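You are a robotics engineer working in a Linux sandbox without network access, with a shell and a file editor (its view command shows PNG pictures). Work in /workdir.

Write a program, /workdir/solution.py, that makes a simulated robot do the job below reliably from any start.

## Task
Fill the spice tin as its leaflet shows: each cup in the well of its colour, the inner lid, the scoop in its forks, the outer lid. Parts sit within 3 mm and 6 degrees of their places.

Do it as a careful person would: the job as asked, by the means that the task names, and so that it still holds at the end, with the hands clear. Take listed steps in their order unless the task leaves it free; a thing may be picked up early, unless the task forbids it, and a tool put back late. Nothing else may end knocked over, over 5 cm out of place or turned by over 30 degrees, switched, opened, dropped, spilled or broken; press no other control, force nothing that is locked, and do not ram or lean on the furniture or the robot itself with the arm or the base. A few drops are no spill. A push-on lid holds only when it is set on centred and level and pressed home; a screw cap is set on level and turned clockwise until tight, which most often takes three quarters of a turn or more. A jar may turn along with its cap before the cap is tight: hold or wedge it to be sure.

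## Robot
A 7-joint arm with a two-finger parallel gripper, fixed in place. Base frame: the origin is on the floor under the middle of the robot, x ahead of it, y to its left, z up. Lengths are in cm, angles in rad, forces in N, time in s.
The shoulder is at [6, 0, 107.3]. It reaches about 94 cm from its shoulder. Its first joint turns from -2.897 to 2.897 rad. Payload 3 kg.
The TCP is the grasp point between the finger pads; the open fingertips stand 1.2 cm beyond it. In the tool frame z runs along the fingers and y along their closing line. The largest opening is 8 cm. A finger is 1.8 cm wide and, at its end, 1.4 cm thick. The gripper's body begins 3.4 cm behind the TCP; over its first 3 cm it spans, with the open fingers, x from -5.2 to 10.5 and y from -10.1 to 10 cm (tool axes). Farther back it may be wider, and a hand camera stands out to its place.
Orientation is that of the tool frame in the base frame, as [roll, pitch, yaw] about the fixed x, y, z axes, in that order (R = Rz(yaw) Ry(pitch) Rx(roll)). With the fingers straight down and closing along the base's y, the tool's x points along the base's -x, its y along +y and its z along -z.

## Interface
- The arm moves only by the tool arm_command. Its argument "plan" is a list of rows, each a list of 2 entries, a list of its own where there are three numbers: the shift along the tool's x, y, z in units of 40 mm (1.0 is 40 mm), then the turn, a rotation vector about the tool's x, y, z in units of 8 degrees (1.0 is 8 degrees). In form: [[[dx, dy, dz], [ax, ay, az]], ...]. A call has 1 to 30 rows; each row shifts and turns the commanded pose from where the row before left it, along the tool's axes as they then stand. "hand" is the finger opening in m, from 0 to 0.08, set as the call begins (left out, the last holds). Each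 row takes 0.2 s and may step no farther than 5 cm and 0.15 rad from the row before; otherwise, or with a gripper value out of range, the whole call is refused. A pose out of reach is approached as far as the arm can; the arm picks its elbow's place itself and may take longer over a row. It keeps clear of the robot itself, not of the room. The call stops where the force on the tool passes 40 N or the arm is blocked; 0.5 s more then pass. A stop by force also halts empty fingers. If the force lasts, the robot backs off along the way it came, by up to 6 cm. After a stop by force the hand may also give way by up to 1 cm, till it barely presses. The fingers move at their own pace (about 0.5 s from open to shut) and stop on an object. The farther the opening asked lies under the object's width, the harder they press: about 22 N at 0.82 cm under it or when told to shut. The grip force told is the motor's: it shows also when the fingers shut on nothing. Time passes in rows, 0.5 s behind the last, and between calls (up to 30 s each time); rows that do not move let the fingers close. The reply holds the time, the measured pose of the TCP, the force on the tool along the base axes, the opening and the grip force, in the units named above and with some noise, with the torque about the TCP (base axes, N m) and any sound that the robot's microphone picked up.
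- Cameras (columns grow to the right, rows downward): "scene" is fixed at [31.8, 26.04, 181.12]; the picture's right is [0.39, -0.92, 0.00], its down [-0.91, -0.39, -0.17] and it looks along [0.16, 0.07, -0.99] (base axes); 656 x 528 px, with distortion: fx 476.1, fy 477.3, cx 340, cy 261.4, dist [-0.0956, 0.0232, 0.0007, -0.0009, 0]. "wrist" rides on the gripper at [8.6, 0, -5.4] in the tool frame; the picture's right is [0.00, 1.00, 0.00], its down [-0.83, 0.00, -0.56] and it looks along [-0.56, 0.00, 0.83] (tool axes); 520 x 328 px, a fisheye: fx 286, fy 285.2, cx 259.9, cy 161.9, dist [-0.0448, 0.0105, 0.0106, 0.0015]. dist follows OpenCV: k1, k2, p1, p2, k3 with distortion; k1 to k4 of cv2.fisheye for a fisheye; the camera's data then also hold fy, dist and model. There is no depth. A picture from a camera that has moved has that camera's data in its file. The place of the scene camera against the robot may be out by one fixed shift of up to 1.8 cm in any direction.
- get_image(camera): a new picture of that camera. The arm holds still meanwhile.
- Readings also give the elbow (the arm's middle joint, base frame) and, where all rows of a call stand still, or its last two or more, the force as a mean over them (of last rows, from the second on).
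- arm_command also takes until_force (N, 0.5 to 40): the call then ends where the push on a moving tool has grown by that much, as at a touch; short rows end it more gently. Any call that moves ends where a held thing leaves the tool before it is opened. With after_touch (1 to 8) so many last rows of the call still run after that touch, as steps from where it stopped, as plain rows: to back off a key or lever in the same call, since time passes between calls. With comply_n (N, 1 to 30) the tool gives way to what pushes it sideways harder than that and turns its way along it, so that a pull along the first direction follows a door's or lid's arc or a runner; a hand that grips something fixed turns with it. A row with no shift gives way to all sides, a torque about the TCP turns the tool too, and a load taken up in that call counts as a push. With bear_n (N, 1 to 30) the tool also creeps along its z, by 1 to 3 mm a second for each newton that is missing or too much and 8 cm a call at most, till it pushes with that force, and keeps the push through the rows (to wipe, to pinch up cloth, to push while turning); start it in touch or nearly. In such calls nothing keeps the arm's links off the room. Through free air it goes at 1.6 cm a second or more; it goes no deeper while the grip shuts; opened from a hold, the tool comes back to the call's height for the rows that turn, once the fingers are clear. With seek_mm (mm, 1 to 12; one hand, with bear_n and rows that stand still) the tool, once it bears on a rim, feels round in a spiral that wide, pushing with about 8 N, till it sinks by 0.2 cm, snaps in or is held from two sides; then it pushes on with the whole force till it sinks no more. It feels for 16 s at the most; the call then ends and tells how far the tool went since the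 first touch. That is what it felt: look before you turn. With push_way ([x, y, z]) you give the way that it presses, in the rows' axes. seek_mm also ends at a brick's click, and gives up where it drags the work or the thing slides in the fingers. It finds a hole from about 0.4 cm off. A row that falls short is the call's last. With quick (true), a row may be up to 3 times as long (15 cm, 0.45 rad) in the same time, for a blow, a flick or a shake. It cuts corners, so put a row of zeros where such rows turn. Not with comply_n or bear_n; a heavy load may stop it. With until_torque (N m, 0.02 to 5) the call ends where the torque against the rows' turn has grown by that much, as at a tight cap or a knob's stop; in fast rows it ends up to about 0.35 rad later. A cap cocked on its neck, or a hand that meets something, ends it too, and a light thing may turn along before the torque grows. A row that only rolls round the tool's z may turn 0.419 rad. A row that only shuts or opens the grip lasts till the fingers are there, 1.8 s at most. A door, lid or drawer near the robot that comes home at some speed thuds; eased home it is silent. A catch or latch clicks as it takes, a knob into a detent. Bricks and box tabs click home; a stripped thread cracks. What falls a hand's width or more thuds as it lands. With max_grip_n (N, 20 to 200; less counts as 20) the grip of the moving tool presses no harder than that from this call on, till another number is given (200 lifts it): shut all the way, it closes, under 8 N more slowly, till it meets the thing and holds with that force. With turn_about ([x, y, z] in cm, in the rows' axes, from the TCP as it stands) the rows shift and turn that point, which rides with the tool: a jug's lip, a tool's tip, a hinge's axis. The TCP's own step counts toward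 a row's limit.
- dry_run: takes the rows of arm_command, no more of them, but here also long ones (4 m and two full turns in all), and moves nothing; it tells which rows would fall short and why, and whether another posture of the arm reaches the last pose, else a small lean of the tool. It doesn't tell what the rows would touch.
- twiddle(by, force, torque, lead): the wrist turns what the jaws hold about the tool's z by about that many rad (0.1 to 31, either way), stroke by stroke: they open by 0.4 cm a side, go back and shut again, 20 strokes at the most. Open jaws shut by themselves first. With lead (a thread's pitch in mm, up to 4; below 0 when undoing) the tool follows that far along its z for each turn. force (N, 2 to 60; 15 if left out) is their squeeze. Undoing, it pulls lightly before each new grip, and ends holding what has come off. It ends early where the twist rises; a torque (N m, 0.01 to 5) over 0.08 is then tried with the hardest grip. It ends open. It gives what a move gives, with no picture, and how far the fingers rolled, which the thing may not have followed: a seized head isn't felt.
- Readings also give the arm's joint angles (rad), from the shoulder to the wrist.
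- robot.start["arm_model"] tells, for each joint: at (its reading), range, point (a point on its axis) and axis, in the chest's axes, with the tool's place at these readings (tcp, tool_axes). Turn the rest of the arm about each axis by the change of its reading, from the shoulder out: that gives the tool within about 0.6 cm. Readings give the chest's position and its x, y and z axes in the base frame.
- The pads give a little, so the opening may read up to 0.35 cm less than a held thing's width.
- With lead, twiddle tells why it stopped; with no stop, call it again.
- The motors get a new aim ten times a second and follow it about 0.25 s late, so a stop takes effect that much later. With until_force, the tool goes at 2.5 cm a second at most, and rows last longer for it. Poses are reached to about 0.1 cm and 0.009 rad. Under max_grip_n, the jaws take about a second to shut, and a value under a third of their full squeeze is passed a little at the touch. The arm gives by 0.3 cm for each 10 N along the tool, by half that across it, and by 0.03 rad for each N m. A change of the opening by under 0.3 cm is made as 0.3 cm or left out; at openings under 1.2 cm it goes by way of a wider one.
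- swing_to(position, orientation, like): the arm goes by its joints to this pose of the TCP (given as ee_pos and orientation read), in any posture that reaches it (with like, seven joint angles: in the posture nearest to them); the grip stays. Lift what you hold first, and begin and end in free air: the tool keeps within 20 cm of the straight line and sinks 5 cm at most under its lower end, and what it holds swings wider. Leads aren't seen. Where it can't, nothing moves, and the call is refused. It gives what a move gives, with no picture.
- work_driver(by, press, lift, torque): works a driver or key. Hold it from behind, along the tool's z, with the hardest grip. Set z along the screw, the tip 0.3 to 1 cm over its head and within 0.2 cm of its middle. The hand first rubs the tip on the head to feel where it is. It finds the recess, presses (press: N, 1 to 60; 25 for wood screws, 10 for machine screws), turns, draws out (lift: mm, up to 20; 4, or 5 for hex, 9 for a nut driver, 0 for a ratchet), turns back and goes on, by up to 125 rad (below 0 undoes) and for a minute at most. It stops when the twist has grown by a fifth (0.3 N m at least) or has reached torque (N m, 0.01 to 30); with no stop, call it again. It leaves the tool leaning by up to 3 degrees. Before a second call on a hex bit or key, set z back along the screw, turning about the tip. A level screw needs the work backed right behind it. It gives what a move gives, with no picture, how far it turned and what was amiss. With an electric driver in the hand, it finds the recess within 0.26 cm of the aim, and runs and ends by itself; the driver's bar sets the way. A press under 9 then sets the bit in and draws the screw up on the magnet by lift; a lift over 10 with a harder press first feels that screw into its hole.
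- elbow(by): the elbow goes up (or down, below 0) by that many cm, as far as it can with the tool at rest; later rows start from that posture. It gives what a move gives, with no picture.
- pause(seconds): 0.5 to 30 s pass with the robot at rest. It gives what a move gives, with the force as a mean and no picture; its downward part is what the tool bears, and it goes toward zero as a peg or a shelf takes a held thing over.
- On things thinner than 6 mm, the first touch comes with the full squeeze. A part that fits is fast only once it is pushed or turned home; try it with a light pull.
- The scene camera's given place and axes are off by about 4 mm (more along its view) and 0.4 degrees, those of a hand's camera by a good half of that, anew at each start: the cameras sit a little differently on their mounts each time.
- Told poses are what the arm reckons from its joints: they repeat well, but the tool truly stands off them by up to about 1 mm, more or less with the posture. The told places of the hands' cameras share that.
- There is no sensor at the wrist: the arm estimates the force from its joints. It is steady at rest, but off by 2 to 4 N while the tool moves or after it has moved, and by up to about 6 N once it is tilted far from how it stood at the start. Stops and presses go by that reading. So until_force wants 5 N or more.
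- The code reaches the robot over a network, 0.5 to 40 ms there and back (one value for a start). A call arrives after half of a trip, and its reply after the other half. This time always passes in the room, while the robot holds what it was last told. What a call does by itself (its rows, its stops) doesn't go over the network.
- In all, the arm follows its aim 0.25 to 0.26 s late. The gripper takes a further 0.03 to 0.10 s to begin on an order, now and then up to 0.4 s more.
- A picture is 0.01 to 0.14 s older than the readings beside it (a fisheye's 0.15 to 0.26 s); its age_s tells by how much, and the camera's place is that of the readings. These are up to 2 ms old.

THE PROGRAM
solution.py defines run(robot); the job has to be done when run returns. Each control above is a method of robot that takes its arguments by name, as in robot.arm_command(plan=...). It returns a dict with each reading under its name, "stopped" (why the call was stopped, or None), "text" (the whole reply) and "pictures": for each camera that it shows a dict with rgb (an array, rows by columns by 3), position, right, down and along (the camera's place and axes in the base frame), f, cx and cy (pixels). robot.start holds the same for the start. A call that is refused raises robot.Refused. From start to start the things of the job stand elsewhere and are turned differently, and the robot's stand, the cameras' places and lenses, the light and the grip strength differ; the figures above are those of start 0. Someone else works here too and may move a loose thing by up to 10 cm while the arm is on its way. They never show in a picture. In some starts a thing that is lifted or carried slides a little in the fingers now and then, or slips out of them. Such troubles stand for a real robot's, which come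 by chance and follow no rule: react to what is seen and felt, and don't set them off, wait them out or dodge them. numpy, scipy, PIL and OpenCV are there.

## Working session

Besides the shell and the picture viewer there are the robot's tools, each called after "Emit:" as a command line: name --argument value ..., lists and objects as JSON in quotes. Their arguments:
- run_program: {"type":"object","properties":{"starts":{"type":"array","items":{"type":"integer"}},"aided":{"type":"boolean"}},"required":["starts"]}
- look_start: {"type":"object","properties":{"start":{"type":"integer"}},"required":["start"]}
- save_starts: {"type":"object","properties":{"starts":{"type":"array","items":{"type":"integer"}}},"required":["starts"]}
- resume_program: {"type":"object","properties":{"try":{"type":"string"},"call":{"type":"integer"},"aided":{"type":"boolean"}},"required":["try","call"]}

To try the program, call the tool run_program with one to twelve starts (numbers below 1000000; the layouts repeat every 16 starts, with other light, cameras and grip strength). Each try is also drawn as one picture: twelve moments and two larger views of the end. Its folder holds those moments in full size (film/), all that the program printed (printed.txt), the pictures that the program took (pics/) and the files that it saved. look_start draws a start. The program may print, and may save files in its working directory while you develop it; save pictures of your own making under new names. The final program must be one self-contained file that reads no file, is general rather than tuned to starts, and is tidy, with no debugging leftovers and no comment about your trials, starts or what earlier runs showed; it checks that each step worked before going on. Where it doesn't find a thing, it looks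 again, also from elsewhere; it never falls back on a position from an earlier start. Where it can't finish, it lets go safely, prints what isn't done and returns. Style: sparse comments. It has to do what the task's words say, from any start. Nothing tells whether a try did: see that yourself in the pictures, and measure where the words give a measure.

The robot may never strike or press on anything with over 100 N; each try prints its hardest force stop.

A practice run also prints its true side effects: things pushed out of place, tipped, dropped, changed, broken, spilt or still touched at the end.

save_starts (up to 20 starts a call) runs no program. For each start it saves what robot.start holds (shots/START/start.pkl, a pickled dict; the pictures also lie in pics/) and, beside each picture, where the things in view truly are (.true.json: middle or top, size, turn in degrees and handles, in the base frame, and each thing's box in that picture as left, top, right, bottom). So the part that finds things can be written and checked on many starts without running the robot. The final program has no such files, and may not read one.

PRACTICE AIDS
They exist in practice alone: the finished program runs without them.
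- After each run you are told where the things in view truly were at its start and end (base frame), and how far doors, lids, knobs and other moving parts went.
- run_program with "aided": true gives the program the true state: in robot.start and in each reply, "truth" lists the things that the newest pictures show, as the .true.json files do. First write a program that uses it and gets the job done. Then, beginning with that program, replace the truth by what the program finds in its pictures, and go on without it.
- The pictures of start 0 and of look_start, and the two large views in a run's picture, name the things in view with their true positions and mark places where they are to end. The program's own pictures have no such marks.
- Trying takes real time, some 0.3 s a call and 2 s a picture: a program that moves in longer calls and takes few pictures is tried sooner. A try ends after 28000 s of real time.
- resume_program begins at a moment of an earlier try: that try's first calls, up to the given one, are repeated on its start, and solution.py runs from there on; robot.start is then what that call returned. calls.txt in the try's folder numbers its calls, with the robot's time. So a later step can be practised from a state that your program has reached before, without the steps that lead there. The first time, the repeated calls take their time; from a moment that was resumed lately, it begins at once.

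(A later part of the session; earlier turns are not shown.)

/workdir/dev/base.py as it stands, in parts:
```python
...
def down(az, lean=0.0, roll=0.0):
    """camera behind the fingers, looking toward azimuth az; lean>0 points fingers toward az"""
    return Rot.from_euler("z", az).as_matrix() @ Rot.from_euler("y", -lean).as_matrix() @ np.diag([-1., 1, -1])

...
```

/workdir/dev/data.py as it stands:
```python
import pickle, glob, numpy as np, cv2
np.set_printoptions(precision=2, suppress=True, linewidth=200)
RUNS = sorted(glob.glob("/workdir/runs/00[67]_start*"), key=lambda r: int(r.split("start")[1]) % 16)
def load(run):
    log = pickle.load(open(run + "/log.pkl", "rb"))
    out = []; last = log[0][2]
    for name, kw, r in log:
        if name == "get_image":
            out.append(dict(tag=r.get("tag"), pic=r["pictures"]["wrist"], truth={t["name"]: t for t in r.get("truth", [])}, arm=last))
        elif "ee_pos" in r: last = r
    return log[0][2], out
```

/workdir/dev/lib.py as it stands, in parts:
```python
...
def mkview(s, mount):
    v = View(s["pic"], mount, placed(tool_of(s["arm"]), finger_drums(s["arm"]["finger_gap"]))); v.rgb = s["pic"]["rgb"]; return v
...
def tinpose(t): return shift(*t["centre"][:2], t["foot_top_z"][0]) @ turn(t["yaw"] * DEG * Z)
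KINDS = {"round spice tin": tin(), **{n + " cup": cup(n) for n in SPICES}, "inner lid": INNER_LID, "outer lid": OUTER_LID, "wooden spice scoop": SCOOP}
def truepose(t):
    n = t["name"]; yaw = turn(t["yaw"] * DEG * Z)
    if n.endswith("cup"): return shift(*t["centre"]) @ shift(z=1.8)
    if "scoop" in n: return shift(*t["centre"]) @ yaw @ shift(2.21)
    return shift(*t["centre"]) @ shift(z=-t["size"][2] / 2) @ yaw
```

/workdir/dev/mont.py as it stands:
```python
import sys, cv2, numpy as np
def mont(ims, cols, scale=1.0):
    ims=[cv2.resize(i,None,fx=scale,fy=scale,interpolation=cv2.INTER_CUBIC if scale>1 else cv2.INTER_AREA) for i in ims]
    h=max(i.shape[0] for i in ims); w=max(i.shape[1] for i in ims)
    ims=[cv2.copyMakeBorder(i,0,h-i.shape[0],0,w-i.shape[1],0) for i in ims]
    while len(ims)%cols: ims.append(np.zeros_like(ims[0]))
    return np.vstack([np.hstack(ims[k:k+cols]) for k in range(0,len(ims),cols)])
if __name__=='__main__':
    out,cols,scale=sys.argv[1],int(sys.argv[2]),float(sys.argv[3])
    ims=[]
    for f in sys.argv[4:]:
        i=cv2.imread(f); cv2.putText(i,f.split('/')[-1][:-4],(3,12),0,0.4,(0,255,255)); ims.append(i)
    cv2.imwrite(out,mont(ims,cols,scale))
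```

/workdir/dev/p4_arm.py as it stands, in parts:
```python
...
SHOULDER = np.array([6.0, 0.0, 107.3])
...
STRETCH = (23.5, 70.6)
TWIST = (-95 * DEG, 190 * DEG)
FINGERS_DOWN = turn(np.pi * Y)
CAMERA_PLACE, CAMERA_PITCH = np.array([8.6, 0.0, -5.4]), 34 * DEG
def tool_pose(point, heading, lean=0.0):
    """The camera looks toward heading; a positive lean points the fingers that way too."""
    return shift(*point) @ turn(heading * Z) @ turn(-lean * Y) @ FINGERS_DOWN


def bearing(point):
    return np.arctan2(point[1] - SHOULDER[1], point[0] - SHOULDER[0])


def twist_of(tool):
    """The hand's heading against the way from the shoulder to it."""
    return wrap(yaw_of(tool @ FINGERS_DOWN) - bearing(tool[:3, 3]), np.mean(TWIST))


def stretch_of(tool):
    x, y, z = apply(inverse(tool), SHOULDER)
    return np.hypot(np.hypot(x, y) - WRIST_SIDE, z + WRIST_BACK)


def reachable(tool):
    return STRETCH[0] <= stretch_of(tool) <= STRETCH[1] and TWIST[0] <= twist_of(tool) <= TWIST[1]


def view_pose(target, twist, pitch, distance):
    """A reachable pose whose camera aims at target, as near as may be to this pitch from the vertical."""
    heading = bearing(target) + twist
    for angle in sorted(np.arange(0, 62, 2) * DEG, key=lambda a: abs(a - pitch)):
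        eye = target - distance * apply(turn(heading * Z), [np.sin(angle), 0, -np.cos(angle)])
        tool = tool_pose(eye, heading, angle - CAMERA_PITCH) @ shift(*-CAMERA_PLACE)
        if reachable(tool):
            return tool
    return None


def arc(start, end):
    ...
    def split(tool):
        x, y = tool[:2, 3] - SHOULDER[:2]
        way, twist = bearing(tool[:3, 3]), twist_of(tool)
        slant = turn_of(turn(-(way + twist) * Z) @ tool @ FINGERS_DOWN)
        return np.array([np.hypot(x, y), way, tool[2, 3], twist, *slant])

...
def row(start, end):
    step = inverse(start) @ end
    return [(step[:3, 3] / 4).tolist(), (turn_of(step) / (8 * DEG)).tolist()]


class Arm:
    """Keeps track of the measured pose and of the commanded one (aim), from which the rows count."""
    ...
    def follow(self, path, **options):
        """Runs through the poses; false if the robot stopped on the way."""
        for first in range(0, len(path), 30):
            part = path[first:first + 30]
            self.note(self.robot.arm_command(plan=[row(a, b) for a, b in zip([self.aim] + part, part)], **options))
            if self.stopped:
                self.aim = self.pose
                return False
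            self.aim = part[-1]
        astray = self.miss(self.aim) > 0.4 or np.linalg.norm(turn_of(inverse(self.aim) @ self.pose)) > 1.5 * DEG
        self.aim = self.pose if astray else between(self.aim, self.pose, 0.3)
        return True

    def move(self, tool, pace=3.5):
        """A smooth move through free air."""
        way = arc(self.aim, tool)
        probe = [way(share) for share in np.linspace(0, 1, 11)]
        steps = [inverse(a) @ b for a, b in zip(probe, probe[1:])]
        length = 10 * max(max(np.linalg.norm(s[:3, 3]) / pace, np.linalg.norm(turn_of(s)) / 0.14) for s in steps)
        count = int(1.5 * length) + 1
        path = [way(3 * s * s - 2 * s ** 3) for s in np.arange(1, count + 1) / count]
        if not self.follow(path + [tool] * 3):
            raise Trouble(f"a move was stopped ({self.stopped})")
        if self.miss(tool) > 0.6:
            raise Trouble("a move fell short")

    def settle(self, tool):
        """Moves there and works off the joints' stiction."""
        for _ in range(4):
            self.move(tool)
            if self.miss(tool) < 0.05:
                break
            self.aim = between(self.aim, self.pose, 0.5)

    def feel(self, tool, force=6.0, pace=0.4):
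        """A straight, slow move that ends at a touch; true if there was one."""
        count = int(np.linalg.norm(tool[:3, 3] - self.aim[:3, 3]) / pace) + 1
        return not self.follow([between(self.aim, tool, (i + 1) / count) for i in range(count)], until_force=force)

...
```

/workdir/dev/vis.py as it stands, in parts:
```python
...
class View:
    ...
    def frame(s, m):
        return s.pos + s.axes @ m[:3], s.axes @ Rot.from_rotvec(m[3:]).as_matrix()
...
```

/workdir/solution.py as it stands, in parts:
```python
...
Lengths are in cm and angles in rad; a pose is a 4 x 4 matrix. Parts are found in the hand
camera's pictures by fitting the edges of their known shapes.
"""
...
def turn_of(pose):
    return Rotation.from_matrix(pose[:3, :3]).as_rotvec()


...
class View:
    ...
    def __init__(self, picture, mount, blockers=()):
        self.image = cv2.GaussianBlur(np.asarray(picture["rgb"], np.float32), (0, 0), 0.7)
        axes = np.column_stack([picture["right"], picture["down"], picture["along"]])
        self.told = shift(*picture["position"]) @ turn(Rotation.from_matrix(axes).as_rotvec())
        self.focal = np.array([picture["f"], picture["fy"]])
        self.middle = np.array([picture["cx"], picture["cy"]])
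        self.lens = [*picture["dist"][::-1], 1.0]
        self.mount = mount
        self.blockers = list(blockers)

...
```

```bash
cd /workdir/dev && cat > p0_head.py <<'E'
"""Fills the spice tin: middle cup, six ring cups, inner lid, scoop, outer lid.

Lengths are in cm and angles in rad; a pose is a 4 x 4 matrix. Parts are found in the hand
camera's pictures by fitting the edges of their known shapes.
"""
from collections import namedtuple
from functools import lru_cache
from itertools import product

import cv2
import numpy as np
from scipy.spatial.transform import Rotation

DEG = np.pi / 180
X, Y, Z = np.eye(3)


class Trouble(Exception):
    """A step that did not work out."""


# ---------------------------------------------------------------- geometry

def shift(x=0.0, y=0.0, z=0.0):
    pose = np.eye(4)
    pose[:3, 3] = x, y, z
    return pose


def turn(vector):
    pose = np.eye(4)
    pose[:3, :3] = cv2.Rodrigues(np.array(vector, float))[0]
    return pose


def moved(pose, step):
    return pose @ shift(*step[:3]) @ turn(step[3:])


def step_to(start, end):
    step = inverse(start) @ end
    return np.array([*step[:3, 3], *Rotation.from_matrix(step[:3, :3]).as_rotvec()])


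def between(start, end, share):
    return moved(start, share * step_to(start, end))


def inverse(pose):
    return np.linalg.inv(pose)


def apply(pose, points):
    return np.asarray(points) @ pose[:3, :3].T + pose[:3, 3]


def unit(vectors):
    return vectors / (np.linalg.norm(vectors, axis=-1, keepdims=True) + 1e-12)


def wrap(angle, middle=0.0):
    return (angle - middle + np.pi) % (2 * np.pi) - np.pi + middle


def yaw_of(pose):
    return np.arctan2(pose[..., 1, 0] - pose[..., 0, 1], pose[..., 0, 0] + pose[..., 1, 1])


def tilt_of(pose):
    return np.arccos(np.clip(pose[2, 2], -1, 1))


def levelled(pose):
    return shift(*pose[:3, 3]) @ turn(yaw_of(pose) * Z)


def apart(a, b):
    return np.linalg.norm(a[:2, 3] - b[:2, 3])
E
cat > p1_shapes.py <<'E'


# ---------------------------------------------------------------- shapes

COUNTER, BOARD = 74.0, 74.8
CUPS = {"turmeric cup": (172, 110, 20), "chilli cup": (160, 52, 36), "cardamom cup": (92, 95, 41),
        "salt cup": (220, 205, 170), "cumin cup": (87, 54, 30), "mustard seed cup": (58, 49, 40),
        "rose petal cup": (150, 67, 73)}
WOOD, BLACK = (180, 128, 70), (40, 35, 28)
WELLS = dict(zip(CUPS, [shift(z=0.4)] + [turn(i * 60 * DEG * Z) @ shift(5.785, 0, 0.4) for i in range(6)]))
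CUP_HEIGHT, FORKS_X, FORKS_Y = 3.6, (0.0, -2.6), -4.7

# An upright cylinder on its pose; a hollow one is a bare wall.
Drum = namedtuple("Drum", "pose radius height hollow", defaults=[False])

# edges: rows of point, direction and bulge (the outline of a rounded part lies that far beside the point)
# patches: points with their colour
# radii, rise: the circles that the part is spotted by, and their height over its origin
# level: the height of the origin at rest
# spread: how far a first guess of the pose may be off
# turns: how many ways round to try
Shape = namedtuple("Shape", "edges drums patches radii rise level spread turns")


def ring(radius, z, x=0.0, y=0.0):
    angles = np.linspace(0, 2 * np.pi, int(14 + 9 * radius), endpoint=False)
    cos, sin, one = np.cos(angles), np.sin(angles), np.ones_like(angles)
    return np.column_stack([x + radius * cos, y + radius * sin, z * one, -sin, cos, 0 * one, 0 * one])


def line(start, end, count, bulge=0.0):
    way = np.subtract(end, start)
    return np.array([[*(start + way * (i + 0.5) / count), *unit(way), bulge] for i in range(count)])


def rod(start, end, count, radius):
    return np.vstack([line(start, end, count, radius), line(start, end, count, -radius)])


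def placed(pose, drums):
    return [drum._replace(pose=pose @ drum.pose) for drum in drums]


def cup(colour):
    """The origin is the middle of the rim."""
    edges = [ring(2.28, 0), ring(2.045, -0.1), ring(2.22, -3.59), rod([0, 0, -3.2], [0, 0, -0.4], 5, 2.26)]
    drums = [Drum(shift(z=-3.55), 2.28, 3.0), Drum(shift(z=-0.6), 2.16, 0.55, True)]
    return Shape(np.vstack(edges), drums, [(ring(0.8, -0.5)[:, :3], colour)],
                 radii=(2.1,), rise=-0.1, level=BOARD + CUP_HEIGHT, spread=(1, 1, 0.5, 0.2, 0.2, 1e-3), turns=1)


def tin(filled):
    edges, patches = [ring(8.77, 4.78), ring(8.475, 4.76)], []
    drums = [Drum(shift(), 8.62, 4.8, True)]
    for name, well in WELLS.items():
        x, y = well[:2, 3]
        if name in filled:
            edges.append(ring(2.045, 3.9, x, y))
            drums += placed(well @ shift(z=CUP_HEIGHT), SHAPES[name].drums)
        else:
            edges += [ring(2.073, 0.41, x, y), ring(2.363, 1.37, x, y)]
            drums.append(Drum(well, 2.45, 1.0, True))
        patches.append((ring(1.0, 3.5 if name in filled else 0.41, x, y)[:, :3], CUPS[name]))
    return Shape(np.vstack(edges), drums, patches,
                 radii=(8.6,), rise=4.8, level=COUNTER, spread=(1, 1, 0.2, 0.004, 0.004, 0.2), turns=24)


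def inner_lid():
    edges, patches = [ring(8.72, 0.79), ring(0.99, 2.38)], []
    drums = [Drum(shift(), 8.72, 0.79), Drum(shift(), 0.99, 2.38)]
    for x in FORKS_X:
        edges += [line([x + side, FORKS_Y - 1.1, 0.9], [x + side, FORKS_Y + 1.1, 0.9], 6) for side in (-0.3, 0.3)]
        edges += [line([x - 0.3, FORKS_Y + y, 1.6], [x + 0.3, FORKS_Y + y, 1.6], 2) for y in (-1.09, -0.7, 0.7, 1.09)]
        drums += [Drum(shift(x, FORKS_Y + y), 0.3, 1.6) for y in (-0.9, 0.9)]
        patches.append((line([x, FORKS_Y - 0.6, 1], [x, FORKS_Y + 0.6, 1], 6)[:, :3], WOOD))
    return Shape(np.vstack(edges), drums, patches,
                 radii=(8.72,), rise=0.8, level=BOARD, spread=(1, 1, 0.5, 0.05, 0.05, 0.2), turns=45)


def outer_lid():
    edges = [ring(9.16, 3.79), ring(9.14, 0.0), ring(6.54, 3.59), ring(1.37, 5.75), ring(1.32, 4.36)]
    drums = [Drum(shift(), 9.16, 3.6), Drum(shift(z=4.36), 1.35, 1.39)]
    return Shape(np.vstack(edges), drums, [(ring(0.9, 5.75)[:, :3], BLACK)],
                 radii=(6.54, 9.16), rise=3.7, level=BOARD, spread=(1, 1, 0.5, 0.05, 0.05, 1e-3), turns=1)


def scoop():
    """The origin lies on the handle's axis, in the middle of the bowl."""
    edges = [rod([-5.4, 0, 0], [-1.2, 0, 0], 16, 0.62), ring(1.227, 0.57), ring(0.975, 0.59),
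             line([-5.63, -0.3, 0.5], [-5.63, 0.3, 0.5], 3)]
    drums = [Drum(shift(z=-0.55), 1.2, 1.1), Drum(shift(-5.6) @ turn(90 * DEG * Y), 0.45, 4.4)]
    return Shape(np.vstack(edges), drums, [(line([-5, 0, 0.5], [-1.6, 0, 0.5], 12)[:, :3], WOOD)],
                 radii=(1.0, 1.22), rise=0.55, level=BOARD + 1.1, spread=(1, 1, 0.5, 0.05, 0.05, 0.2), turns=36)


SHAPES = {**{name: cup(colour) for name, colour in CUPS.items()},
          "inner lid": inner_lid(), "scoop": scoop(), "outer lid": outer_lid()}
E
cat > p2_view.py <<'E'


# ---------------------------------------------------------------- camera

Fit = namedtuple("Fit", "pose score")


def finger_drums(gap):
    return [Drum(shift(0, side * (gap / 2 + out), z), radius, height) for side in (-1, 1)
            for out, z, radius, height in [(0.7, -1.0, 1.3, 2.4), (1.6, -3.4, 1.9, 2.7), (3.2, -4.4, 2.1, 2.5)]]


def hidden(points, eye, drums, skin=0.07):
    """Which points the drums hide from the eye; a point in a drum's skin is not hidden by that alone."""
    inward = inverse(np.array([drum.pose for drum in drums]))
    radius, height, hollow = np.array([drum[1:] for drum in drums]).T[..., None]
    start = inward[:, :3, :3] @ points.T + inward[:, :3, 3:]
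    way = inward[:, :3, :3] @ (eye - points).T + 1e-9
    square = (way[:, :2] ** 2).sum(1)
    nearest = -(start[:, :2] * way[:, :2]).sum(1) / square
    chord = nearest ** 2 - ((start[:, :2] ** 2).sum(1) - (radius - skin * (1 - hollow)) ** 2) / square
    enters, leaves = nearest - np.sqrt(np.abs(chord)), nearest + np.sqrt(np.abs(chord))
    foot, top = -start[:, 2] / way[:, 2], (height - skin - start[:, 2]) / way[:, 2]
    low, high = np.maximum(np.minimum(foot, top), 0), np.minimum(np.maximum(foot, top), 1)
    through_wall = (low < enters) & (enters < high) | (low < leaves) & (leaves < high)
    through_body = np.maximum(low, enters) < np.minimum(high, leaves)
    return ((chord > 0) & np.where(hollow, through_wall, through_body)).any(0)


class View:
    """One picture of the hand camera. mount is the camera's error of place and turn; blockers hide parts of it."""

    def __init__(self, picture, mount, blockers):
        self.image = cv2.GaussianBlur(np.asarray(picture["rgb"], np.float32), (0, 0), 0.7)
        axes = np.column_stack([picture["right"], picture["down"], picture["along"]])
        self.told = shift(*picture["position"]) @ turn(Rotation.from_matrix(axes).as_rotvec())
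        self.focal = np.array([picture["f"], picture["fy"]])
        self.middle = np.array([picture["cx"], picture["cy"]])
        self.lens = [*picture["dist"][::-1], 1.0]
        self.blockers = blockers
        self.remount(mount)

    def remount(self, mount):
        self.mount = mount
        self.pose = moved(self.told, mount)
        self.eye = self.pose[:3, 3]

    def project(self, points):
        local = (points - self.eye) @ self.pose[:3, :3]
        off = np.hypot(local[..., 0], local[..., 1]) + 1e-9
        angle = np.arctan2(off, local[..., 2])
        scale = angle * np.polyval(self.lens, angle ** 2) / off
        return local[..., :2] * scale[..., None] * self.focal + self.middle

    def colours(self, pixels):
        return cv2.remap(self.image, pixels.astype(np.float32), None, cv2.INTER_LINEAR, borderMode=cv2.BORDER_REPLICATE)

    def sees(self, points, drums=()):
        pixels = self.project(points)
        seen = ((pixels > 3) & (pixels < np.array(self.image.shape[1::-1]) - 4)).all(-1)
        seen[seen] = ~hidden(points[seen], self.eye, [*self.blockers, *drums])
        return seen

    def outline(self, shape, pose):
        """The visible edge points of a shape, with their directions."""
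        points, ways = apply(pose, shape.edges[:, :3]), shape.edges[:, 3:6] @ pose[:3, :3].T
        points = points + shape.edges[:, 6:] * unit(np.cross(ways, self.eye - points))
        seen = self.sees(points, placed(pose, shape.drums))
        return points[seen], ways[seen]

    def match(self, points, ways, reach):
        """Seeks an edge across each point: its offset in pixels, its clearness, and the pixels per cm of shift."""
        near = self.project(points[:, None] + 0.01 * np.vstack([[0, 0, 0], np.eye(3)]))
        pixels, rates = near[:, 0], (near[:, 1:] - near[:, :1]) / 0.01
        along = unit(np.einsum("ni,nij->nj", ways, rates))
        across = along[:, ::-1] * [-1, 1]
        steps = np.arange(-reach - 1, reach + 1.01, 0.25)
        cut = pixels[:, None] + across[:, None] * steps[:, None]
        before, behind = self.colours(cut - along[:, None]), self.colours(cut + along[:, None])
        profile = (before + behind) / 2
        slope = np.linalg.norm(profile[:, 4:] - profile[:, :-4], axis=2)
        askew = np.linalg.norm(behind - before, axis=2)[:, 3:-3] / 2
        left, middle, right = slope[:, :-2], slope[:, 1:-1], slope[:, 2:]
        clear = (middle >= left) * (middle > right) * middle ** 2 / (middle ** 2 + 4 * askew ** 2 + 9)
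        offsets = steps[3:-3] + 0.125 * np.clip((right - left) / (np.abs(2 * middle - left - right) + 1e-6), -1, 1)
        best = np.arange(len(points)), (clear * np.sqrt(middle) * np.exp(-0.5 * (offsets / reach) ** 2)).argmax(1)
        return offsets[best], clear[best], np.einsum("nij,nj->ni", rates, across)


def fit(shape, guess, views, spread, start=None, reaches=(6, 4, 3, 2, 1.5), calibrate=False):
    """Fits the pose to the pictures' edges; spread tells how far it may be off the guess, in its own axes."""
    stiffness = 1 / np.array([*spread, *[0.3] * 3, *[0.008] * 3]) ** 2
    free = 12 if calibrate else 6
    pose, score = guess if start is None else start, 0.0
    for reach in reaches:
        found = []
        for view in views:
            points, ways = view.outline(shape, pose)
            if len(points):
                offsets, clear, rates = view.match(points, ways, reach)
                slopes = [sign * part @ frame[:3, :3] for sign, frame in [(1, pose), (-1, view.pose)]
                          for part in (rates, np.cross(points - frame[:3, 3], rates))]
                found.append(np.column_stack([offsets, clear, *slopes]))
        if sum(map(len, found)) < 0.12 * len(shape.edges):
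            return Fit(guess, 0.0)
        found = np.vstack(found)
        offsets, clear, slopes = found[:, 0], found[:, 1], found[:, 2:2 + free]
        pull = (stiffness * [*step_to(guess, pose), *views[0].mount])[:free]
        step = np.zeros(free)
        for _ in range(8):
            weights = clear / (1 + ((offsets - slopes @ step) / (0.3 * reach)) ** 2)
            step = np.linalg.solve(slopes.T * weights @ slopes + np.diag(stiffness[:free]),
                                   slopes.T @ (weights * offsets) - pull)
        pose = moved(pose, step[:6])
        for view in views if calibrate else []:
            view.remount(view.mount + step[6:])
        score = np.mean(clear * np.exp(-0.5 * ((offsets - slopes @ step) / 0.7) ** 2))
    return Fit(pose, score)


def polish(shape, guess, views, spread, scatter):
    """The best of many fits from scattered starts; one alone may catch on the wrong edges."""
    chance = np.random.default_rng(0)
    best = fit(shape, guess, views, spread)
    for size, count in [(1.0, 20), (0.5, 10), (0.25, 6)]:
        starts = [moved(best.pose, size * chance.normal(size=6) * scatter) for _ in range(count)]
        fits = [fit(shape, guess, views, spread, start, (5, 3, 2, 2, 1.5)) for start in starts]
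        best = max([best] + fits, key=lambda found: found.score)
    return best
E
cat > p3_find.py <<'E'


# ---------------------------------------------------------------- finding

@lru_cache(32)
def circles(view, radii, height):
    """Middles of level circles of these radii at this height, each with the share of it that shows as an edge."""
    cell, extent = min(0.09 + 0.03 * radii[0], 0.25), 10 + 1.1 * (view.eye[2] - height)
    span = np.arange(-extent, extent, cell)
    grid = np.dstack([*np.meshgrid(view.eye[0] + span, view.eye[1] + span), np.full([len(span)] * 2, height)])
    plan = view.colours(view.project(grid))
    seen = cv2.erode(view.sees(grid).astype(np.float32), None)
    dx, dy = (cv2.Sobel(plan, -1, *order, scale=0.125) for order in [(1, 0), (0, 1)])
    weight = seen / ((dx * dx + dy * dy).sum(2) + 6)
    fields = (dx * dx - dy * dy).sum(2) * weight, (2 * dx * dy).sum(2) * weight
    reach = int(max(radii) / cell) + 3
    y, x = np.mgrid[-reach:reach + 1, -reach:reach + 1]
    band = sum(np.exp(-0.5 * (np.hypot(x, y) - radius / cell) ** 2) for radius in radii)
    band /= band.sum()
    double = 2 * np.arctan2(y, x)
    total, shown = (sum(cv2.filter2D(image, -1, kernel, borderType=cv2.BORDER_CONSTANT) for image, kernel in pairs)
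                    for pairs in [zip(fields, (band * np.cos(double), band * np.sin(double))), [(seen, band)]])
    share = total / np.maximum(shown, 0.8)
    peaks = (share == cv2.dilate(share, np.ones((15, 15)))) & (share > 0.3)
    return list(zip(share[peaks], grid[peaks]))


def off_colour(shape, poses, views):
    """For each pose, how far the patches are from their colours; about 0.4 tells one spice from the next."""
    spots, wanted = (np.array(column) for column in zip(*shape.patches))
    points = np.array([apply(pose, spots) for pose in poses])
    misses = []
    for view in views:
        seen = np.array([view.sees(some, placed(pose, shape.drums)) for some, pose in zip(points, poses)])
        colours = view.colours(view.project(points).reshape(len(poses), -1, 2)).reshape(points.shape)
        red, green, blue = np.moveaxis(np.log((colours + 8) / (wanted[:, None] + 8)), -1, 0)
        miss = np.linalg.norm([red - green, blue - green, 0.1 * (red + green + blue)], axis=0)
        misses.append(np.ma.array(miss, mask=~seen))
    return np.ma.median(np.ma.concatenate(misses, 2), 2).mean(1).filled(np.inf)


def facing(views, point):
    """The two views that look most steeply down on the point."""
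    seeing = [view for view in views if view.sees(point[None])[0]]
    return sorted(seeing, key=lambda view: -unit(view.eye - point)[2])[:2]


def spot(shape, views, levels):
    """Likely poses of a part in the pictures, with its origin at one of these heights; the likeliest first."""
    marks = [mark for view, level in product(views, levels) for mark in circles(view, shape.radii, level + shape.rise)]
    tried, ranked = [], []
    for _, point in sorted(marks, key=lambda mark: -mark[0])[:120]:
        near = facing(views, point)
        if not near or any(np.linalg.norm(point - other) < 0.7 for other in tried):
            continue
        tried.append(point)
        origin = shift(*point - shape.rise * Z)
        guesses = [origin @ turn(2 * np.pi * i / shape.turns * Z) for i in range(shape.turns)]
        misses = off_colour(shape, guesses, near[:1])
        fits = [fit(shape, guesses[i], near, shape.spread) for i in np.argsort(misses)[:3] if misses[i] < 0.36]
        ranked += [(score - 0.7 * off_colour(shape, [pose], near)[0], pose) for pose, score in fits]
    poses = []
    for merit, pose in sorted(ranked, key=lambda entry: -entry[0]):
        if merit > 0.2 and all(apart(pose, other) > 2 for other in poses):
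            poses.append(pose)
    return poses


def confirm(shape, guess, views):
    """The part's exact pose, or None if the pictures don't bear the guess out."""
    scatter = np.array(shape.spread) * [0.1, 0.1, 0.3, 1, 1, 0.1]
    pose, score = polish(shape, guess, views, shape.spread, scatter)
    each = [fit(shape, pose, [view], [1e-3] * 6, reaches=(1.5,)).score for view in views]
    return pose if score > 0.47 and min(each) > 0.36 and off_colour(shape, [pose], views)[0] < 0.3 else None
E
python - <<'E'
s=open('/workdir/dev/p4_arm.py').read()
s=s.replace("TWIST = (-95 * DEG, 190 * DEG)","TWIST = (-124 * DEG, 222 * DEG)")
s=s.replace('''    return np.arctan2(point[1] - SHOULDER[1], point[0] - SHOULDER[0])''','''    return np.arctan2(point[..., 1] - SHOULDER[1], point[..., 0] - SHOULDER[0])''')
s=s.replace("bearing(tool[:3, 3]), np.mean(TWIST))","bearing(tool[..., :3, 3]), np.mean(TWIST))")
s=s.replace('''    x, y, z = apply(inverse(tool), SHOULDER)
''','''    """How far the wrist is from the shoulder."""
    x, y, z = np.einsum("...ij,...i->j...", tool[..., :3, :3], SHOULDER - tool[..., :3, 3])
''')
s=s.replace('''    return STRETCH[0] <= stretch_of(tool) <= STRETCH[1] and TWIST[0] <= twist_of(tool) <= TWIST[1]''','''    stretch, twist = stretch_of(tool), twist_of(tool)
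    return (STRETCH[0] <= stretch) & (stretch <= STRETCH[1]) & (TWIST[0] <= twist) & (twist <= TWIST[1])''')
s=s.replace('''            return tool
    return None''','''            return tool
    raise Trouble("a place is out of sight")''')
s=s.replace("slant = turn_of(turn(-(way + twist) * Z) @ tool @ FINGERS_DOWN)","slant = step_to(turn((way + twist) * Z), tool @ FINGERS_DOWN)[3:]")
s=s.replace('''    step = inverse(start) @ end
    return [(step[:3, 3] / 4).tolist(), (turn_of(step) / (8 * DEG)).tolist()]''','''    step = step_to(start, end)
    return [(step[:3] / 4).tolist(), (step[3:] / (8 * DEG)).tolist()]''')
s=s.replace("np.linalg.norm(turn_of(inverse(self.aim) @ self.pose)) > 1.5 * DEG","np.linalg.norm(step_to(self.aim, self.pose)[3:]) > 1.5 * DEG")
s=s.replace('''        steps = [inverse(a) @ b for a, b in zip(probe, probe[1:])]
        length = 10 * max(max(np.linalg.norm(s[:3, 3]) / pace, np.linalg.norm(turn_of(s)) / 0.14) for s in steps)''','''        steps = [step_to(a, b) for a, b in zip(probe, probe[1:])]
        length = 10 * max(max(np.linalg.norm(step[:3]) / pace, np.linalg.norm(step[3:]) / 0.14) for step in steps)''')
open('/workdir/dev/p4_arm.py','w').write(s)
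E
cat > p5_plan.py <<'E'


# ---------------------------------------------------------------- grasps

# width, opening, release: finger gaps when holding, taking and letting go
# bites: where on the part the pads' middles may close, the best first
# spins: how many ways round the hand may stand to the part
# play: how far the part may sit off its planned pose in the fingers
# foot: how far the part reaches below its origin
# wrong_way: the cost of setting the part down turned otherwise than its place
Grip = namedtuple("Grip", "width opening release bites spins play foot wrong_way")
CUP_GRIP = Grip(4.55, 6.0, 5.0, [(x, 0, z) for z in (-1.4, -1.0, -0.6) for x in (0, -0.33, 0.33)], 24,
                play=(0.3, 0.04, 0.5, 0.005, 0.15, 1e-3), foot=CUP_HEIGHT, wrong_way=0)
GRIPS = {**dict.fromkeys(CUPS, CUP_GRIP),
         "inner lid": Grip(2.0, 3.6, 3.0, [(0, 0, 1.65), (0, 0, 1.85)], 24,
                           play=(0.1, 0.1, 0.3, 0.03, 0.03, 0.1), foot=0, wrong_way=12),
         "scoop": Grip(1.1, 2.6, 2.0, [(-3.51, 0, 0.2)], 2,
                       play=(0.3, 0.04, 0.3, 0.01, 0.12, 0.01), foot=0.55, wrong_way=np.inf),
         "outer lid": Grip(2.75, 4.4, 3.8, [(0, 0, 4.7), (0, 0, 4.95)], 24,
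                           play=(0.15, 0.04, 0.3, 0.005, 0.05, 1e-3), foot=0, wrong_way=0)}
PAD_MIDDLE = 0.6
CARRY_HEIGHT = 82.5


def hand_points(gap):
    """Points on the fingers and under the hand's body, each with the room it should have."""
    fingers = [[x, side * (gap / 2 + share * max(1.4, 1.05 + 0.52 * up)), 1.2 - up, 0.5]
               for x, side, share, up in product((-0.9, 0.9), (-1, 1), (0, 0.5, 1), (0, 0.7, 1.2, 2, 2.8))]
    body = [[x, y, -3.4, 1.5] for x, y in product(np.linspace(-5.2, 10.5, 6), np.linspace(-10, 10, 7))]
    return np.hsplit(np.array(fingers + body), [3])


def awkwardness(tools, gap, drums):
    """The cost of each tool pose: infinite if out of reach or in collision."""
    hand, room = hand_points(gap)
    points = hand @ np.swapaxes(tools[..., :3, :3], -1, -2) + tools[..., None, :3, 3]
    lowest = points[..., room[:, 0] > 1, 2].min(-1)
    possible = reachable(tools) & reachable(shift(z=8) @ tools) & (lowest > BOARD + 1)
    cost = ((twist_of(tools) / (110 * DEG)) ** 2 + 0.25 * np.maximum(82 - lowest, 0)
            + 0.3 * np.maximum(stretch_of(tools) - STRETCH[1] + 3, 0))
    middle = tools[..., :3, 3].reshape(-1, 3).mean(0)
    for drum in drums:
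        if apart(drum.pose, shift(*middle)) < drum.radius + 18:
            local = apply(inverse(drum.pose), points)
            out = np.hypot(local[..., 0], local[..., 1]) - drum.radius
            distance = np.maximum(np.abs(out) - 0.12 if drum.hollow else out, local[..., 2] - drum.height)
            shortage = np.maximum(1 - distance / room[:, 0], 0).max(-1)
            cost += 3 * shortage ** 2
            possible &= shortage < 1.25
    return np.where(possible, cost, np.inf)


def spins(grip):
    return np.array([turn(2 * np.pi * i / grip.spins * Z) for i in range(grip.spins)])


def plan_grasp(name, pose, target, drums, whim):
    """The part's pose, turned to suit the hand if it is round, and the tool's pose on it; whim varies the choice."""
    grip, own = GRIPS[name], SHAPES[name].drums
    options = list(product(range(len(grip.bites)), np.arange(-44, 45, 4) * DEG))
    grasps = np.array([shift(*grip.bites[i]) @ turn(pitch * Y) @ FINGERS_DOWN @ shift(z=-PAD_MIDDLE)
                       for i, pitch in options])
    hub = shift(*grip.bites[0][:2])
    ways = hub @ spins(grip) @ inverse(hub)
    grasps = ways @ grasps[:, None]
    take = awkwardness(pose @ grasps, grip.opening, drums + placed(pose, own))
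    leave = awkwardness(target @ grasps, grip.release, drums + placed(target, own))
    leave = np.minimum(leave, leave.min(1, keepdims=True) + grip.wrong_way)
    taste = [(grip.bites[i][2] - grip.bites[0][2]) * 1.2 + abs(grip.bites[i][0] - grip.bites[0][0]) + 3 * abs(pitch)
             for i, pitch in options]
    cost = take + leave + np.array(taste)[:, None] + whim * np.random.default_rng().random(take.shape)
    option, spin = np.unravel_index(cost.argmin(), cost.shape)
    if np.isinf(cost[option, spin]):
        raise Trouble(f"no way to grip the {name}")
    return pose @ ways[spin] if grip.wrong_way == 0 else pose, pose @ grasps[option, spin]


def plan_turn(name, hold, target, drums):
    """The turn on its place with which the held part can best be set down."""
    grip = GRIPS[name]
    ways = spins(grip)
    cost = awkwardness(target @ ways @ inverse(hold), grip.release, drums)
    cost[1:] += grip.wrong_way
    if np.isinf(cost.min()):
        raise Trouble(f"no room to set the {name} down")
    return ways[cost.argmin()]
E
cat > p6_job.py <<'E'


# ---------------------------------------------------------------- the job

SEATS = {**{name: well @ shift(z=CUP_HEIGHT) for name, well in WELLS.items()},
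         "inner lid": shift(z=4.3), "scoop": shift(2.21, FORKS_Y, 1.55), "outer lid": shift(z=3.5)}
SWEEP = [(40, 36, 112, 12), (13, 36, 112, 12), (-13, 36, 112, 12), (-40, 36, 112, 12),
         (-30, 52, 110, 25), (0, 52, 110, 25), (30, 52, 110, 25)]
Load = namedtuple("Load", "name hold source")


class Job:
    def __init__(self, robot):
        self.robot, self.arm = robot, Arm(robot)
        self.mount = np.zeros(6)
        self.places = {}
        self.surveys = 0
        self.done = []
        self.load = None

    def shape(self, name):
        return tin(self.done) if name == "tin" else SHAPES[name]

    def target(self, name):
        return levelled(self.places["inner lid" if name == "scoop" else "tin"][0]) @ SEATS[name]

    def obstacles(self, name):
        return [drum for other, poses in self.places.items() if poses and other not in [name, *self.cups_in()]
                for drum in placed(poses[0], self.shape(other).drums)]

    def cups_in(self):
        return [name for name in self.done if name in CUPS]

    # ------------------------------------------------------------ looking

    def look(self):
        picture = self.robot.get_image(camera="wrist")["pictures"]["wrist"]
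        return View(picture, self.mount, placed(self.arm.pose, finger_drums(self.arm.gap)))

    def look_at(self, pose, twist, distance, pitch=28):
        self.arm.move(view_pose(pose[:3, 3], twist * DEG, pitch * DEG, distance))
        return self.look()

    def survey(self):
        """Sweeps over the counter where the scene camera points, and notes likely places of what is left to do."""
        scene = self.robot.start["pictures"]["scene"]
        aimed = scene["position"] + scene["along"] * (BOARD - scene["position"][2]) / scene["along"][2]
        aside = (0, 12, -12)[self.surveys % 3]
        self.surveys += 1
        views = []
        for way, radius, height, pitch in SWEEP:
            heading = bearing(aimed) + (way + aside) * DEG
            eye = apply(shift(*SHOULDER[:2]) @ turn(heading * Z), [radius, 0, height])
            self.arm.move(tool_pose(eye, heading, pitch * DEG - CAMERA_PITCH) @ shift(*-CAMERA_PLACE))
            views.append(self.look())
        for name in ["tin", *SHAPES]:
            if name not in self.done:
                shape = self.shape(name)
                self.places[name] = spot(shape, views, [shape.level])[:3] or self.places.get(name, [])

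    def inspect(self, name, guess):
        """Looks closely from two sides, and follows the part if it has moved; None if it is not about."""
        shape = self.shape(name)
        levels = [shape.level] + [guess[2, 3]] * int(abs(guess[2, 3] - shape.level) > 1)
        for _ in range(3):
            middle = guess @ shift(z=shape.rise)
            views = [self.look_at(middle, twist, 16 + max(shape.radii) * 0.8) for twist in (-35, 35)]
            poses = (confirm(shape, pose, views) for pose in spot(shape, views, levels)[:2])
            pose = next((pose for pose in poses if pose is not None), None)
            if pose is not None and apart(pose, guess) < 4:
                return pose
            poses = [pose] if pose is not None else spot(shape, [self.look_at(middle, 0, 32, 20)], levels)
            if not poses:
                return None
            guess = poses[0]
        return None

    def locate(self, name):
        for attempt in range(3):
            if attempt:
                self.survey()
            for guess in self.places[name]:
                pose = self.inspect(name, guess)
                if pose is not None:
                    self.places[name] = [pose]
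                    return pose
        raise Trouble(f"the {name} was not found")

    def calibrate(self):
        """Learns how the camera sits on the hand from views all round the tin."""
        shape = self.shape("tin")
        for _ in range(3):
            guess = next(iter(self.places["tin"]), None)
            if guess is not None:
                guess = shift(*guess[:2, 3], COUNTER) @ turn(yaw_of(guess) * Z)
                views = [self.look_at(guess @ shift(z=2.4), *view) for view in [(-80, 21), (10, 25, 15), (100, 21)]]
                pose, _ = fit(shape, guess, views, (1, 1, 0.05, 0.002, 0.002, 0.1),
                              reaches=(10, 8, 6, 4, 3, 2, 1.5, 1.5), calibrate=True)
                if confirm(shape, pose, views) is not None:
                    self.mount, self.places["tin"] = views[0].mount, [pose]
                    return
            self.survey()
        raise Trouble("the tin was not found")

    # ------------------------------------------------------------ handling

    def over(self, tool, part, name):
        """The tool's pose with the part lifted clear of all else."""
        return shift(z=max(CARRY_HEIGHT + GRIPS[name].foot - part[2, 3], 3)) @ tool

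    def take(self, name, pose, whim):
        grip, shape = GRIPS[name], SHAPES[name]
        if tilt_of(pose) < 5 * DEG and name in CUPS:
            pose = levelled(pose)
        pose, tool = plan_grasp(name, pose, self.target(name), self.obstacles(name), whim)
        grasp = inverse(pose) @ tool
        self.arm.move(self.over(tool, pose, name))
        self.arm.fingers(grip.opening)
        self.arm.settle(pose @ shift(z=3.5) @ grasp)
        pose, score = fit(shape, pose, [self.look()], (0.15, 0.15, 0.05, 0.01, 0.01, min(0.02, shape.spread[5])))
        if score < 0.35:
            raise Trouble(f"the {name} has moved")
        self.arm.settle(pose @ shift(z=3) @ grasp)
        if self.arm.feel(pose @ grasp, 8) and self.arm.miss(pose @ grasp) > 0.3:
            raise Trouble(f"the way down to the {name} is blocked")
        self.arm.settle(pose @ grasp)
        self.arm.fingers(0)
        self.load = Load(name, inverse(grasp), pose)
        self.check_grip()
        self.arm.move(self.over(self.arm.aim, pose, name), pace=1.5)
        self.check_grip()

    def check_grip(self):
        name = self.load.name
        if self.arm.gap < 0.5 * GRIPS[name].width:
            self.load = None
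            raise Trouble(f"the {name} is not in the fingers")

    def look_in_hand(self):
        """Measures how the part sits in the fingers; gives the view, with the part as a blocker."""
        self.check_grip()
        name, hold, _ = self.load
        view, play = self.look(), np.array(GRIPS[name].play)
        pose, score = polish(SHAPES[name], self.arm.pose @ hold, [view], play, play * (play > 0.045))
        if score > 0.3:
            self.load = self.load._replace(hold=inverse(self.arm.pose) @ pose)
        view.blockers += placed(self.arm.pose @ self.load.hold, SHAPES[name].drums)
        return view

    def follow_tin(self, view):
        """Brings the tin's place up to date; false if it has moved far."""
        shape, last = self.shape("tin"), self.places["tin"][0]
        pose, score = fit(shape, last, [view], (0.3, 0.3, 0.05, 0.003, 0.003, 0.02))
        if score < 0.42:
            self.arm.move(shift(z=6) @ self.arm.aim)
            view = self.look_in_hand()
            poses = spot(shape, [view], [shape.level])
            pose = confirm(shape, poses[0], [view]) if poses else None
            if pose is None:
                raise Trouble("the tin has moved")
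        self.places["tin"] = [pose]
        return apart(pose, last) < 1

    def line_up(self):
        """Brings the held part just over its place; gives the pose that it is to end in."""
        name = self.load.name
        for _ in range(3):
            way = plan_turn(name, self.load.hold, self.target(name), self.obstacles(name))
            seat = self.target(name) @ way
            self.arm.move(self.over(seat @ inverse(self.load.hold), seat, name), pace=2.5)
            view = self.look_in_hand()
            if name not in CUPS or self.follow_tin(view):
                seat = self.target(name) @ way
                self.arm.settle(shift(z=2.2) @ seat @ inverse(self.load.hold))
                self.look_in_hand()
                return seat
        raise Trouble("the tin keeps moving")

    def lower(self, seat):
        """Lowers the part till it bears; gives how high over the seat it stands."""
        tool = seat @ inverse(self.load.hold)
        self.arm.settle(shift(z=1.7) @ tool)
        for _ in range(2):
            touched = self.arm.feel(shift(*self.arm.aim[:3, 3] - tool[:3, 3]) @ shift(z=tool[2, 3] - 0.8 - self.arm.aim[2, 3]) @ tool)
            height = self.arm.pose[2, 3] - tool[2, 3]
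            if height < 0.25:
                break
        self.check_grip()
        return height if touched else -np.inf

    def let_go(self):
        name = self.load.name
        self.arm.fingers(GRIPS[name].release)
        self.places[name] = [self.arm.pose @ self.load.hold]
        self.load = None
        self.arm.feel(shift(z=2.5) @ self.arm.aim, 10)
        self.stand_off()

    def stand_off(self):
        self.arm.move(shift(z=max(88 - self.arm.aim[2, 3], 0)) @ self.arm.aim)
        self.arm.fingers(8)

    def deliver(self):
        name = self.load.name
        for nudge in [(0, 0), (0, 0), (0.1, 0), (-0.05, 0.09), (-0.05, -0.09)]:
            seat = self.line_up()
            height = self.lower(shift(*nudge) @ seat)
            if -0.6 < height < 0.25:
                return self.let_go()
            self.arm.move(self.over(self.arm.aim, seat, name), pace=1.5)
            if height < 0:
                break
        raise Trouble(f"the {name} does not go into its place")

    def put_back(self):
        name, hold, source = self.load
        self.arm.move(self.over(self.arm.aim, self.arm.pose @ hold, name))
        self.arm.move(self.over(source @ inverse(hold), source, name), pace=2.5)
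        self.look_in_hand()
        self.lower(source)
        self.let_go()

    def in_place(self, name, pose):
        error = step_to(self.target(name), pose)
        askew = abs(error[5]) > 4 * DEG and GRIPS[name].wrong_way > 0
        return np.hypot(*error[:2]) < 0.3 and abs(error[2]) < 0.35 and tilt_of(pose) < 5 * DEG and not askew

    def put(self, name):
        for attempt in range(6):
            try:
                pose = self.locate(name)
                if self.in_place(name, pose):
                    return self.done.append(name)
                self.take(name, pose, whim=0.5 * attempt)
                self.deliver()
            except Trouble as trouble:
                print(f"Trying again: {trouble}.")
                self.recover()
        raise Trouble(f"the {name} could not be put in its place")

    def recover(self):
        if self.load:
            self.put_back()
        self.arm.fingers(max(self.arm.gap, 3))
        self.stand_off()

    def work(self):
        self.arm.fingers(8)
        self.survey()
        self.calibrate()
        middle, *ring_cups = CUPS
        for name in [middle, *ring_cups[::2], *ring_cups[1::2], "inner lid", "scoop", "outer lid"]:
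            self.put(name)


def run(robot):
    job = Job(robot)
    try:
        job.work()
    except Trouble as trouble:
        print(f"Stopped: {trouble}. Not done: {', '.join(name for name in SHAPES if name not in job.done)}.")
E
cat > dbg_rec.py <<'E'


# ---------------------------------------------------------------- development recorder
import pickle as _pickle, time as _time
np.set_printoptions(precision=2, suppress=True, linewidth=220)
_ALIAS = {"tin": "round spice tin", "scoop": "wooden spice scoop"}


class _Rec:
    def __init__(self, robot):
        self._r = robot
        self.start = robot.start
        self.Refused = robot.Refused
        self.log = [("start", {}, robot.start)]
        self.truth = {t["name"]: t for t in robot.start.get("truth", [])}
        self.pics = 0
        self.notes = []

    def __getattr__(self, name):
        f = getattr(self._r, name)
        def call(**kw):
            r = f(**kw)
            self.log.append((name, kw, r))
            self.pics += name == "get_image"
            for t in r.get("truth", []):
                self.truth[t["name"]] = t
            snd = [l for l in r.get("text", "").splitlines() if "sound" in l or "heard" in l]
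            if snd: _say("SOUND", snd)
            return r
        return call

    def save(self):
        _pickle.dump(self.log, open("log.pkl", "wb"))
        _pickle.dump(self.notes, open("notes.pkl", "wb"))


_R = None
_out = []
def _say(*a):
    _out.append(f"[{len(_R.log) - 1} p{_R.pics}] " + " ".join(str(x) for x in a))
def _err(name, pose):
    t = _R.truth.get(_ALIAS.get(name, name))
    if t is None or "size" not in t: return f"at {pose[:3, 3]} tilt {tilt_of(pose) / DEG:.1f}"
    c = apply(pose, [0, 0, -1.8] if name in CUPS else [-2.21, 0, 0] if name == "scoop" else [0, 0, t["size"][2] / 2])
    yaw = "" if name in CUPS or name == "outer lid" else f" dyaw {wrap(yaw_of(pose) - t['yaw'] * DEG) / DEG:.1f}"
    return f"true {t['centre']} err {c - t['centre']} tilt {tilt_of(pose) / DEG:.1f}/{t['tilt']}{yaw}"
def _wrap(owner, name, report):
    f = owner[name] if isinstance(owner, dict) else getattr(owner, name)
    def g(*a, **k):
        try:
            r = f(*a, **k)
        except Trouble as e:
            _say("TROUBLE in", name, e)
            raise
        report(r, *a, **k)
        return r
    owner.__setitem__(name, g) if isinstance(owner, dict) else setattr(owner, name, g)
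_last = {}
_wrap(globals(), "polish", lambda r, *a, **k: _last.update(polish=r.score))
_wrap(globals(), "fit", lambda r, *a, **k: _last.update(fit=r.score))
def _hold(j):
    h = inverse(j.load.hold)
    return f"tool in part {h[:3, 3]} rot {step_to(FINGERS_DOWN, h)[3:] / DEG}"
_wrap(Job, "survey", lambda r, j: _say("survey", {n[:4]: len(p) for n, p in j.places.items()}))
_wrap(Job, "calibrate", lambda r, j: _say("mount", j.mount[:3], j.mount[3:] / DEG, _err("tin", j.places["tin"][0]), f"score {_last['polish']:.2f}"))
_wrap(Job, "inspect", lambda r, j, n, g: _say("inspect", n, "NONE" if r is None else _err(n, r), f"score {_last['polish']:.2f}"))
_wrap(globals(), "plan_grasp", lambda r, n, *a: _say("  grasp", n, (inverse(r[0]) @ r[1])[:3, 3], f"lean {180 - tilt_of(r[1]) / DEG:.0f} twist {twist_of(r[1]) / DEG:.0f} stretch {stretch_of(r[1]):.1f}"))
_wrap(Job, "take", lambda r, j, n, *a, **k: _say("  took", n, f"gap {j.arm.gap:.2f} last look {_last['fit']:.2f}"))
def _inhand(r, j):
    _R.notes.append(("hand", _R.pics, j.load.name, j.arm.pose @ j.load.hold, j.mount))
    _say("  hand", _hold(j), f"score {_last['polish']:.2f} gap {j.arm.gap:.2f}", _err(j.load.name, j.arm.pose @ j.load.hold))
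_wrap(Job, "look_in_hand", _inhand)
_wrap(Job, "follow_tin", lambda r, j, v: _say("  tin", r, _err("tin", j.places["tin"][0]), f"score {_last['fit']:.2f}"))
_wrap(Job, "lower", lambda r, j, s: _say("  lower", f"height {r:.2f} twist {twist_of(j.arm.pose) / DEG:.0f} stretch {stretch_of(j.arm.pose):.1f} off", ((j.arm.pose @ j.load.hold)[:2, 3] - s[:2, 3]), "F", _R.log[-1][2].get("ft_force")))
_wrap(Job, "in_place", lambda r, j, n, p: apart(p, j.target(n)) < 3 and _say("  in place", r, step_to(j.target(n), p)[:3], step_to(j.target(n), p)[3:] / DEG))
_run = run


def run(robot):
    global _R
    _R = _Rec(robot)
    try:
        _run(_R)
    finally:
        _R.save()
        open("debug.txt", "w").write("\n".join(_out) + "\n")
        print("cpu", round(_time.process_time(), 1), "pics", _R.pics, "calls", len(_R.log))
E
cat > build.sh <<'E'
#!/bin/bash
cd /workdir/dev
if [ "$1" = final ]; then cat p[0-9]_*.py > ../solution.py; else cat p[0-9]_*.py dbg_rec.py > ../solution.py; fi
python -m py_compile ../solution.py && wc -l ../solution.py
E
chmod +x build.sh; ./build.sh
python - <<'E'
s=open('/workdir/dev/lib.py').read()
s=s[:s.index("KINDS =")]+'''KINDS = {"round spice tin": tin([]), **{("wooden spice scoop" if n == "scoop" else n): k for n, k in SHAPES.items()}}
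'''+s[s.index("def truepose"):]
open('/workdir/dev/lib.py','w').write(s)
E
cat > t12.py <<'E'
from lib import *
import time
M = pickle.load(open("/tmp/mounts.pkl", "rb"))
from multiprocessing import Pool
def one(r):
    st, sh = load(r); out = []
    P = {}
    for n, k in KINDS.items():
        S = [s for s in sh if s["tag"] == n][-2:]
        t = S[-1]["truth"][n]; V = [mkview(s, M[r]) for s in S]
        p = confirm(k, spot(k, V, [k.level])[0], V)
        if p is None: out.append(f"{n} NOT CONFIRMED"); continue
        if abs(tilt_of(p) / DEG - t["tilt"]) > 3 or (k.turns > 1 and abs(wrap(yaw_of(p) - t["yaw"] * DEG)) > 2 * DEG): out.append(f"{n} tilt {tilt_of(p) / DEG:.1f} {t['tilt']} yaw {wrap(yaw_of(p) - t['yaw'] * DEG) / DEG:.1f}")
        P[{"round spice tin": "tin", "wooden spice scoop": "scoop"}.get(n, n)] = p
    class R: start = {**st}
    j = Job(R); j.places = {n: [p] for n, p in P.items()}
    middle, *rc = CUPS
    for n in [middle, *rc[::2], *rc[1::2], "inner lid", "scoop", "outer lid"]:
        if n not in P: continue
        pose = P[n]
        if n in CUPS and tilt_of(pose) < 5 * DEG: pose = levelled(pose)
        try:
            p2, tool = plan_grasp(n, pose, j.target(n), j.obstacles(n), 0)
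            hold = inverse(tool) @ p2
            w = plan_turn(n, hold, j.target(n), j.obstacles(n)); t2 = j.target(n) @ w @ inverse(hold)
            g = inverse(hold)
            out.append(f"{n[:5]} {g[0,3]:.1f},{g[2,3]:.1f} p{180 - tilt_of(g) / DEG:.0f} t{twist_of(tool) / DEG:.0f}>{twist_of(t2) / DEG:.0f}" + (" WRONGWAY" if GRIPS[n].wrong_way and abs(yaw_of(w)) > 0.01 else ""))
        except Trouble as e: out.append(f"{n} !!! {e}")
        j.done.append(n); j.places[n] = [j.target(n)]
    return r[-7:] + " " + " | ".join(out)
with Pool(2) as p: print("\n".join(p.map(one, RUNS)))
E
OMP_NUM_THREADS=1 OPENBLAS_NUM_THREADS=1 timeout 570 python t12.py
```

```text
939 ../solution.pymultiprocessing.pool.RemoteTraceback: 
"""
Traceback (most recent call last):
  File "/workdir/dev/t12.py", line 11, in one
    p = confirm(k, spot(k, V, [k.level])[0], V)
                   ~~~~~~~~~~~~~~~~~~~~~^^^
IndexError: list index out of range
"""

The above exception was the direct cause of the following exception:

Traceback (most recent call last):
  File "/workdir/dev/t12.py", line 31, in <module>
    with Pool(2) as p: print("\n".join(p.map(one, RUNS)))
                                       ~~~~~^^^^^^^^^^^
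IndexError: list index out of range
```

```bash
cd /workdir/dev && sed -i 's/        p = confirm(k, spot(k, V, \[k.level\])\[0\], V)/        c = spot(k, V, [k.level]); p = confirm(k, c[0], V) if c else None\n        if not c: out.append(f"{n} NOT SPOTTED")/' t12.py && OMP_NUM_THREADS=1 OPENBLAS_NUM_THREADS=1 timeout 570 python t12.py
```

```text
multiprocessing.pool.RemoteTraceback: 
"""
Traceback (most recent call last):
  File "/workdir/dev/t12.py", line 24, in one
    p2, tool = plan_grasp(n, pose, j.target(n), j.obstacles(n), 0)
                                   ~~~~~~~~^^^
  File "/workdir/dev/p6_job.py", line 25, in target
    return levelled(self.places["inner lid" if name == "scoop" else "tin"][0]) @ SEATS[name]
                    ~~~~~~~~~~~^^^^^^^^^^^^^^^^^^^^^^^^^^^^^^^^^^^^^^^^^^^
KeyError: 'tin'
"""

The above exception was the direct cause of the following exception:

Traceback (most recent call last):
  File "/workdir/dev/t12.py", line 32, in <module>
    with Pool(2) as p: print("\n".join(p.map(one, RUNS)))
                                       ~~~~~^^^^^^^^^^^
KeyError: 'tin'
```

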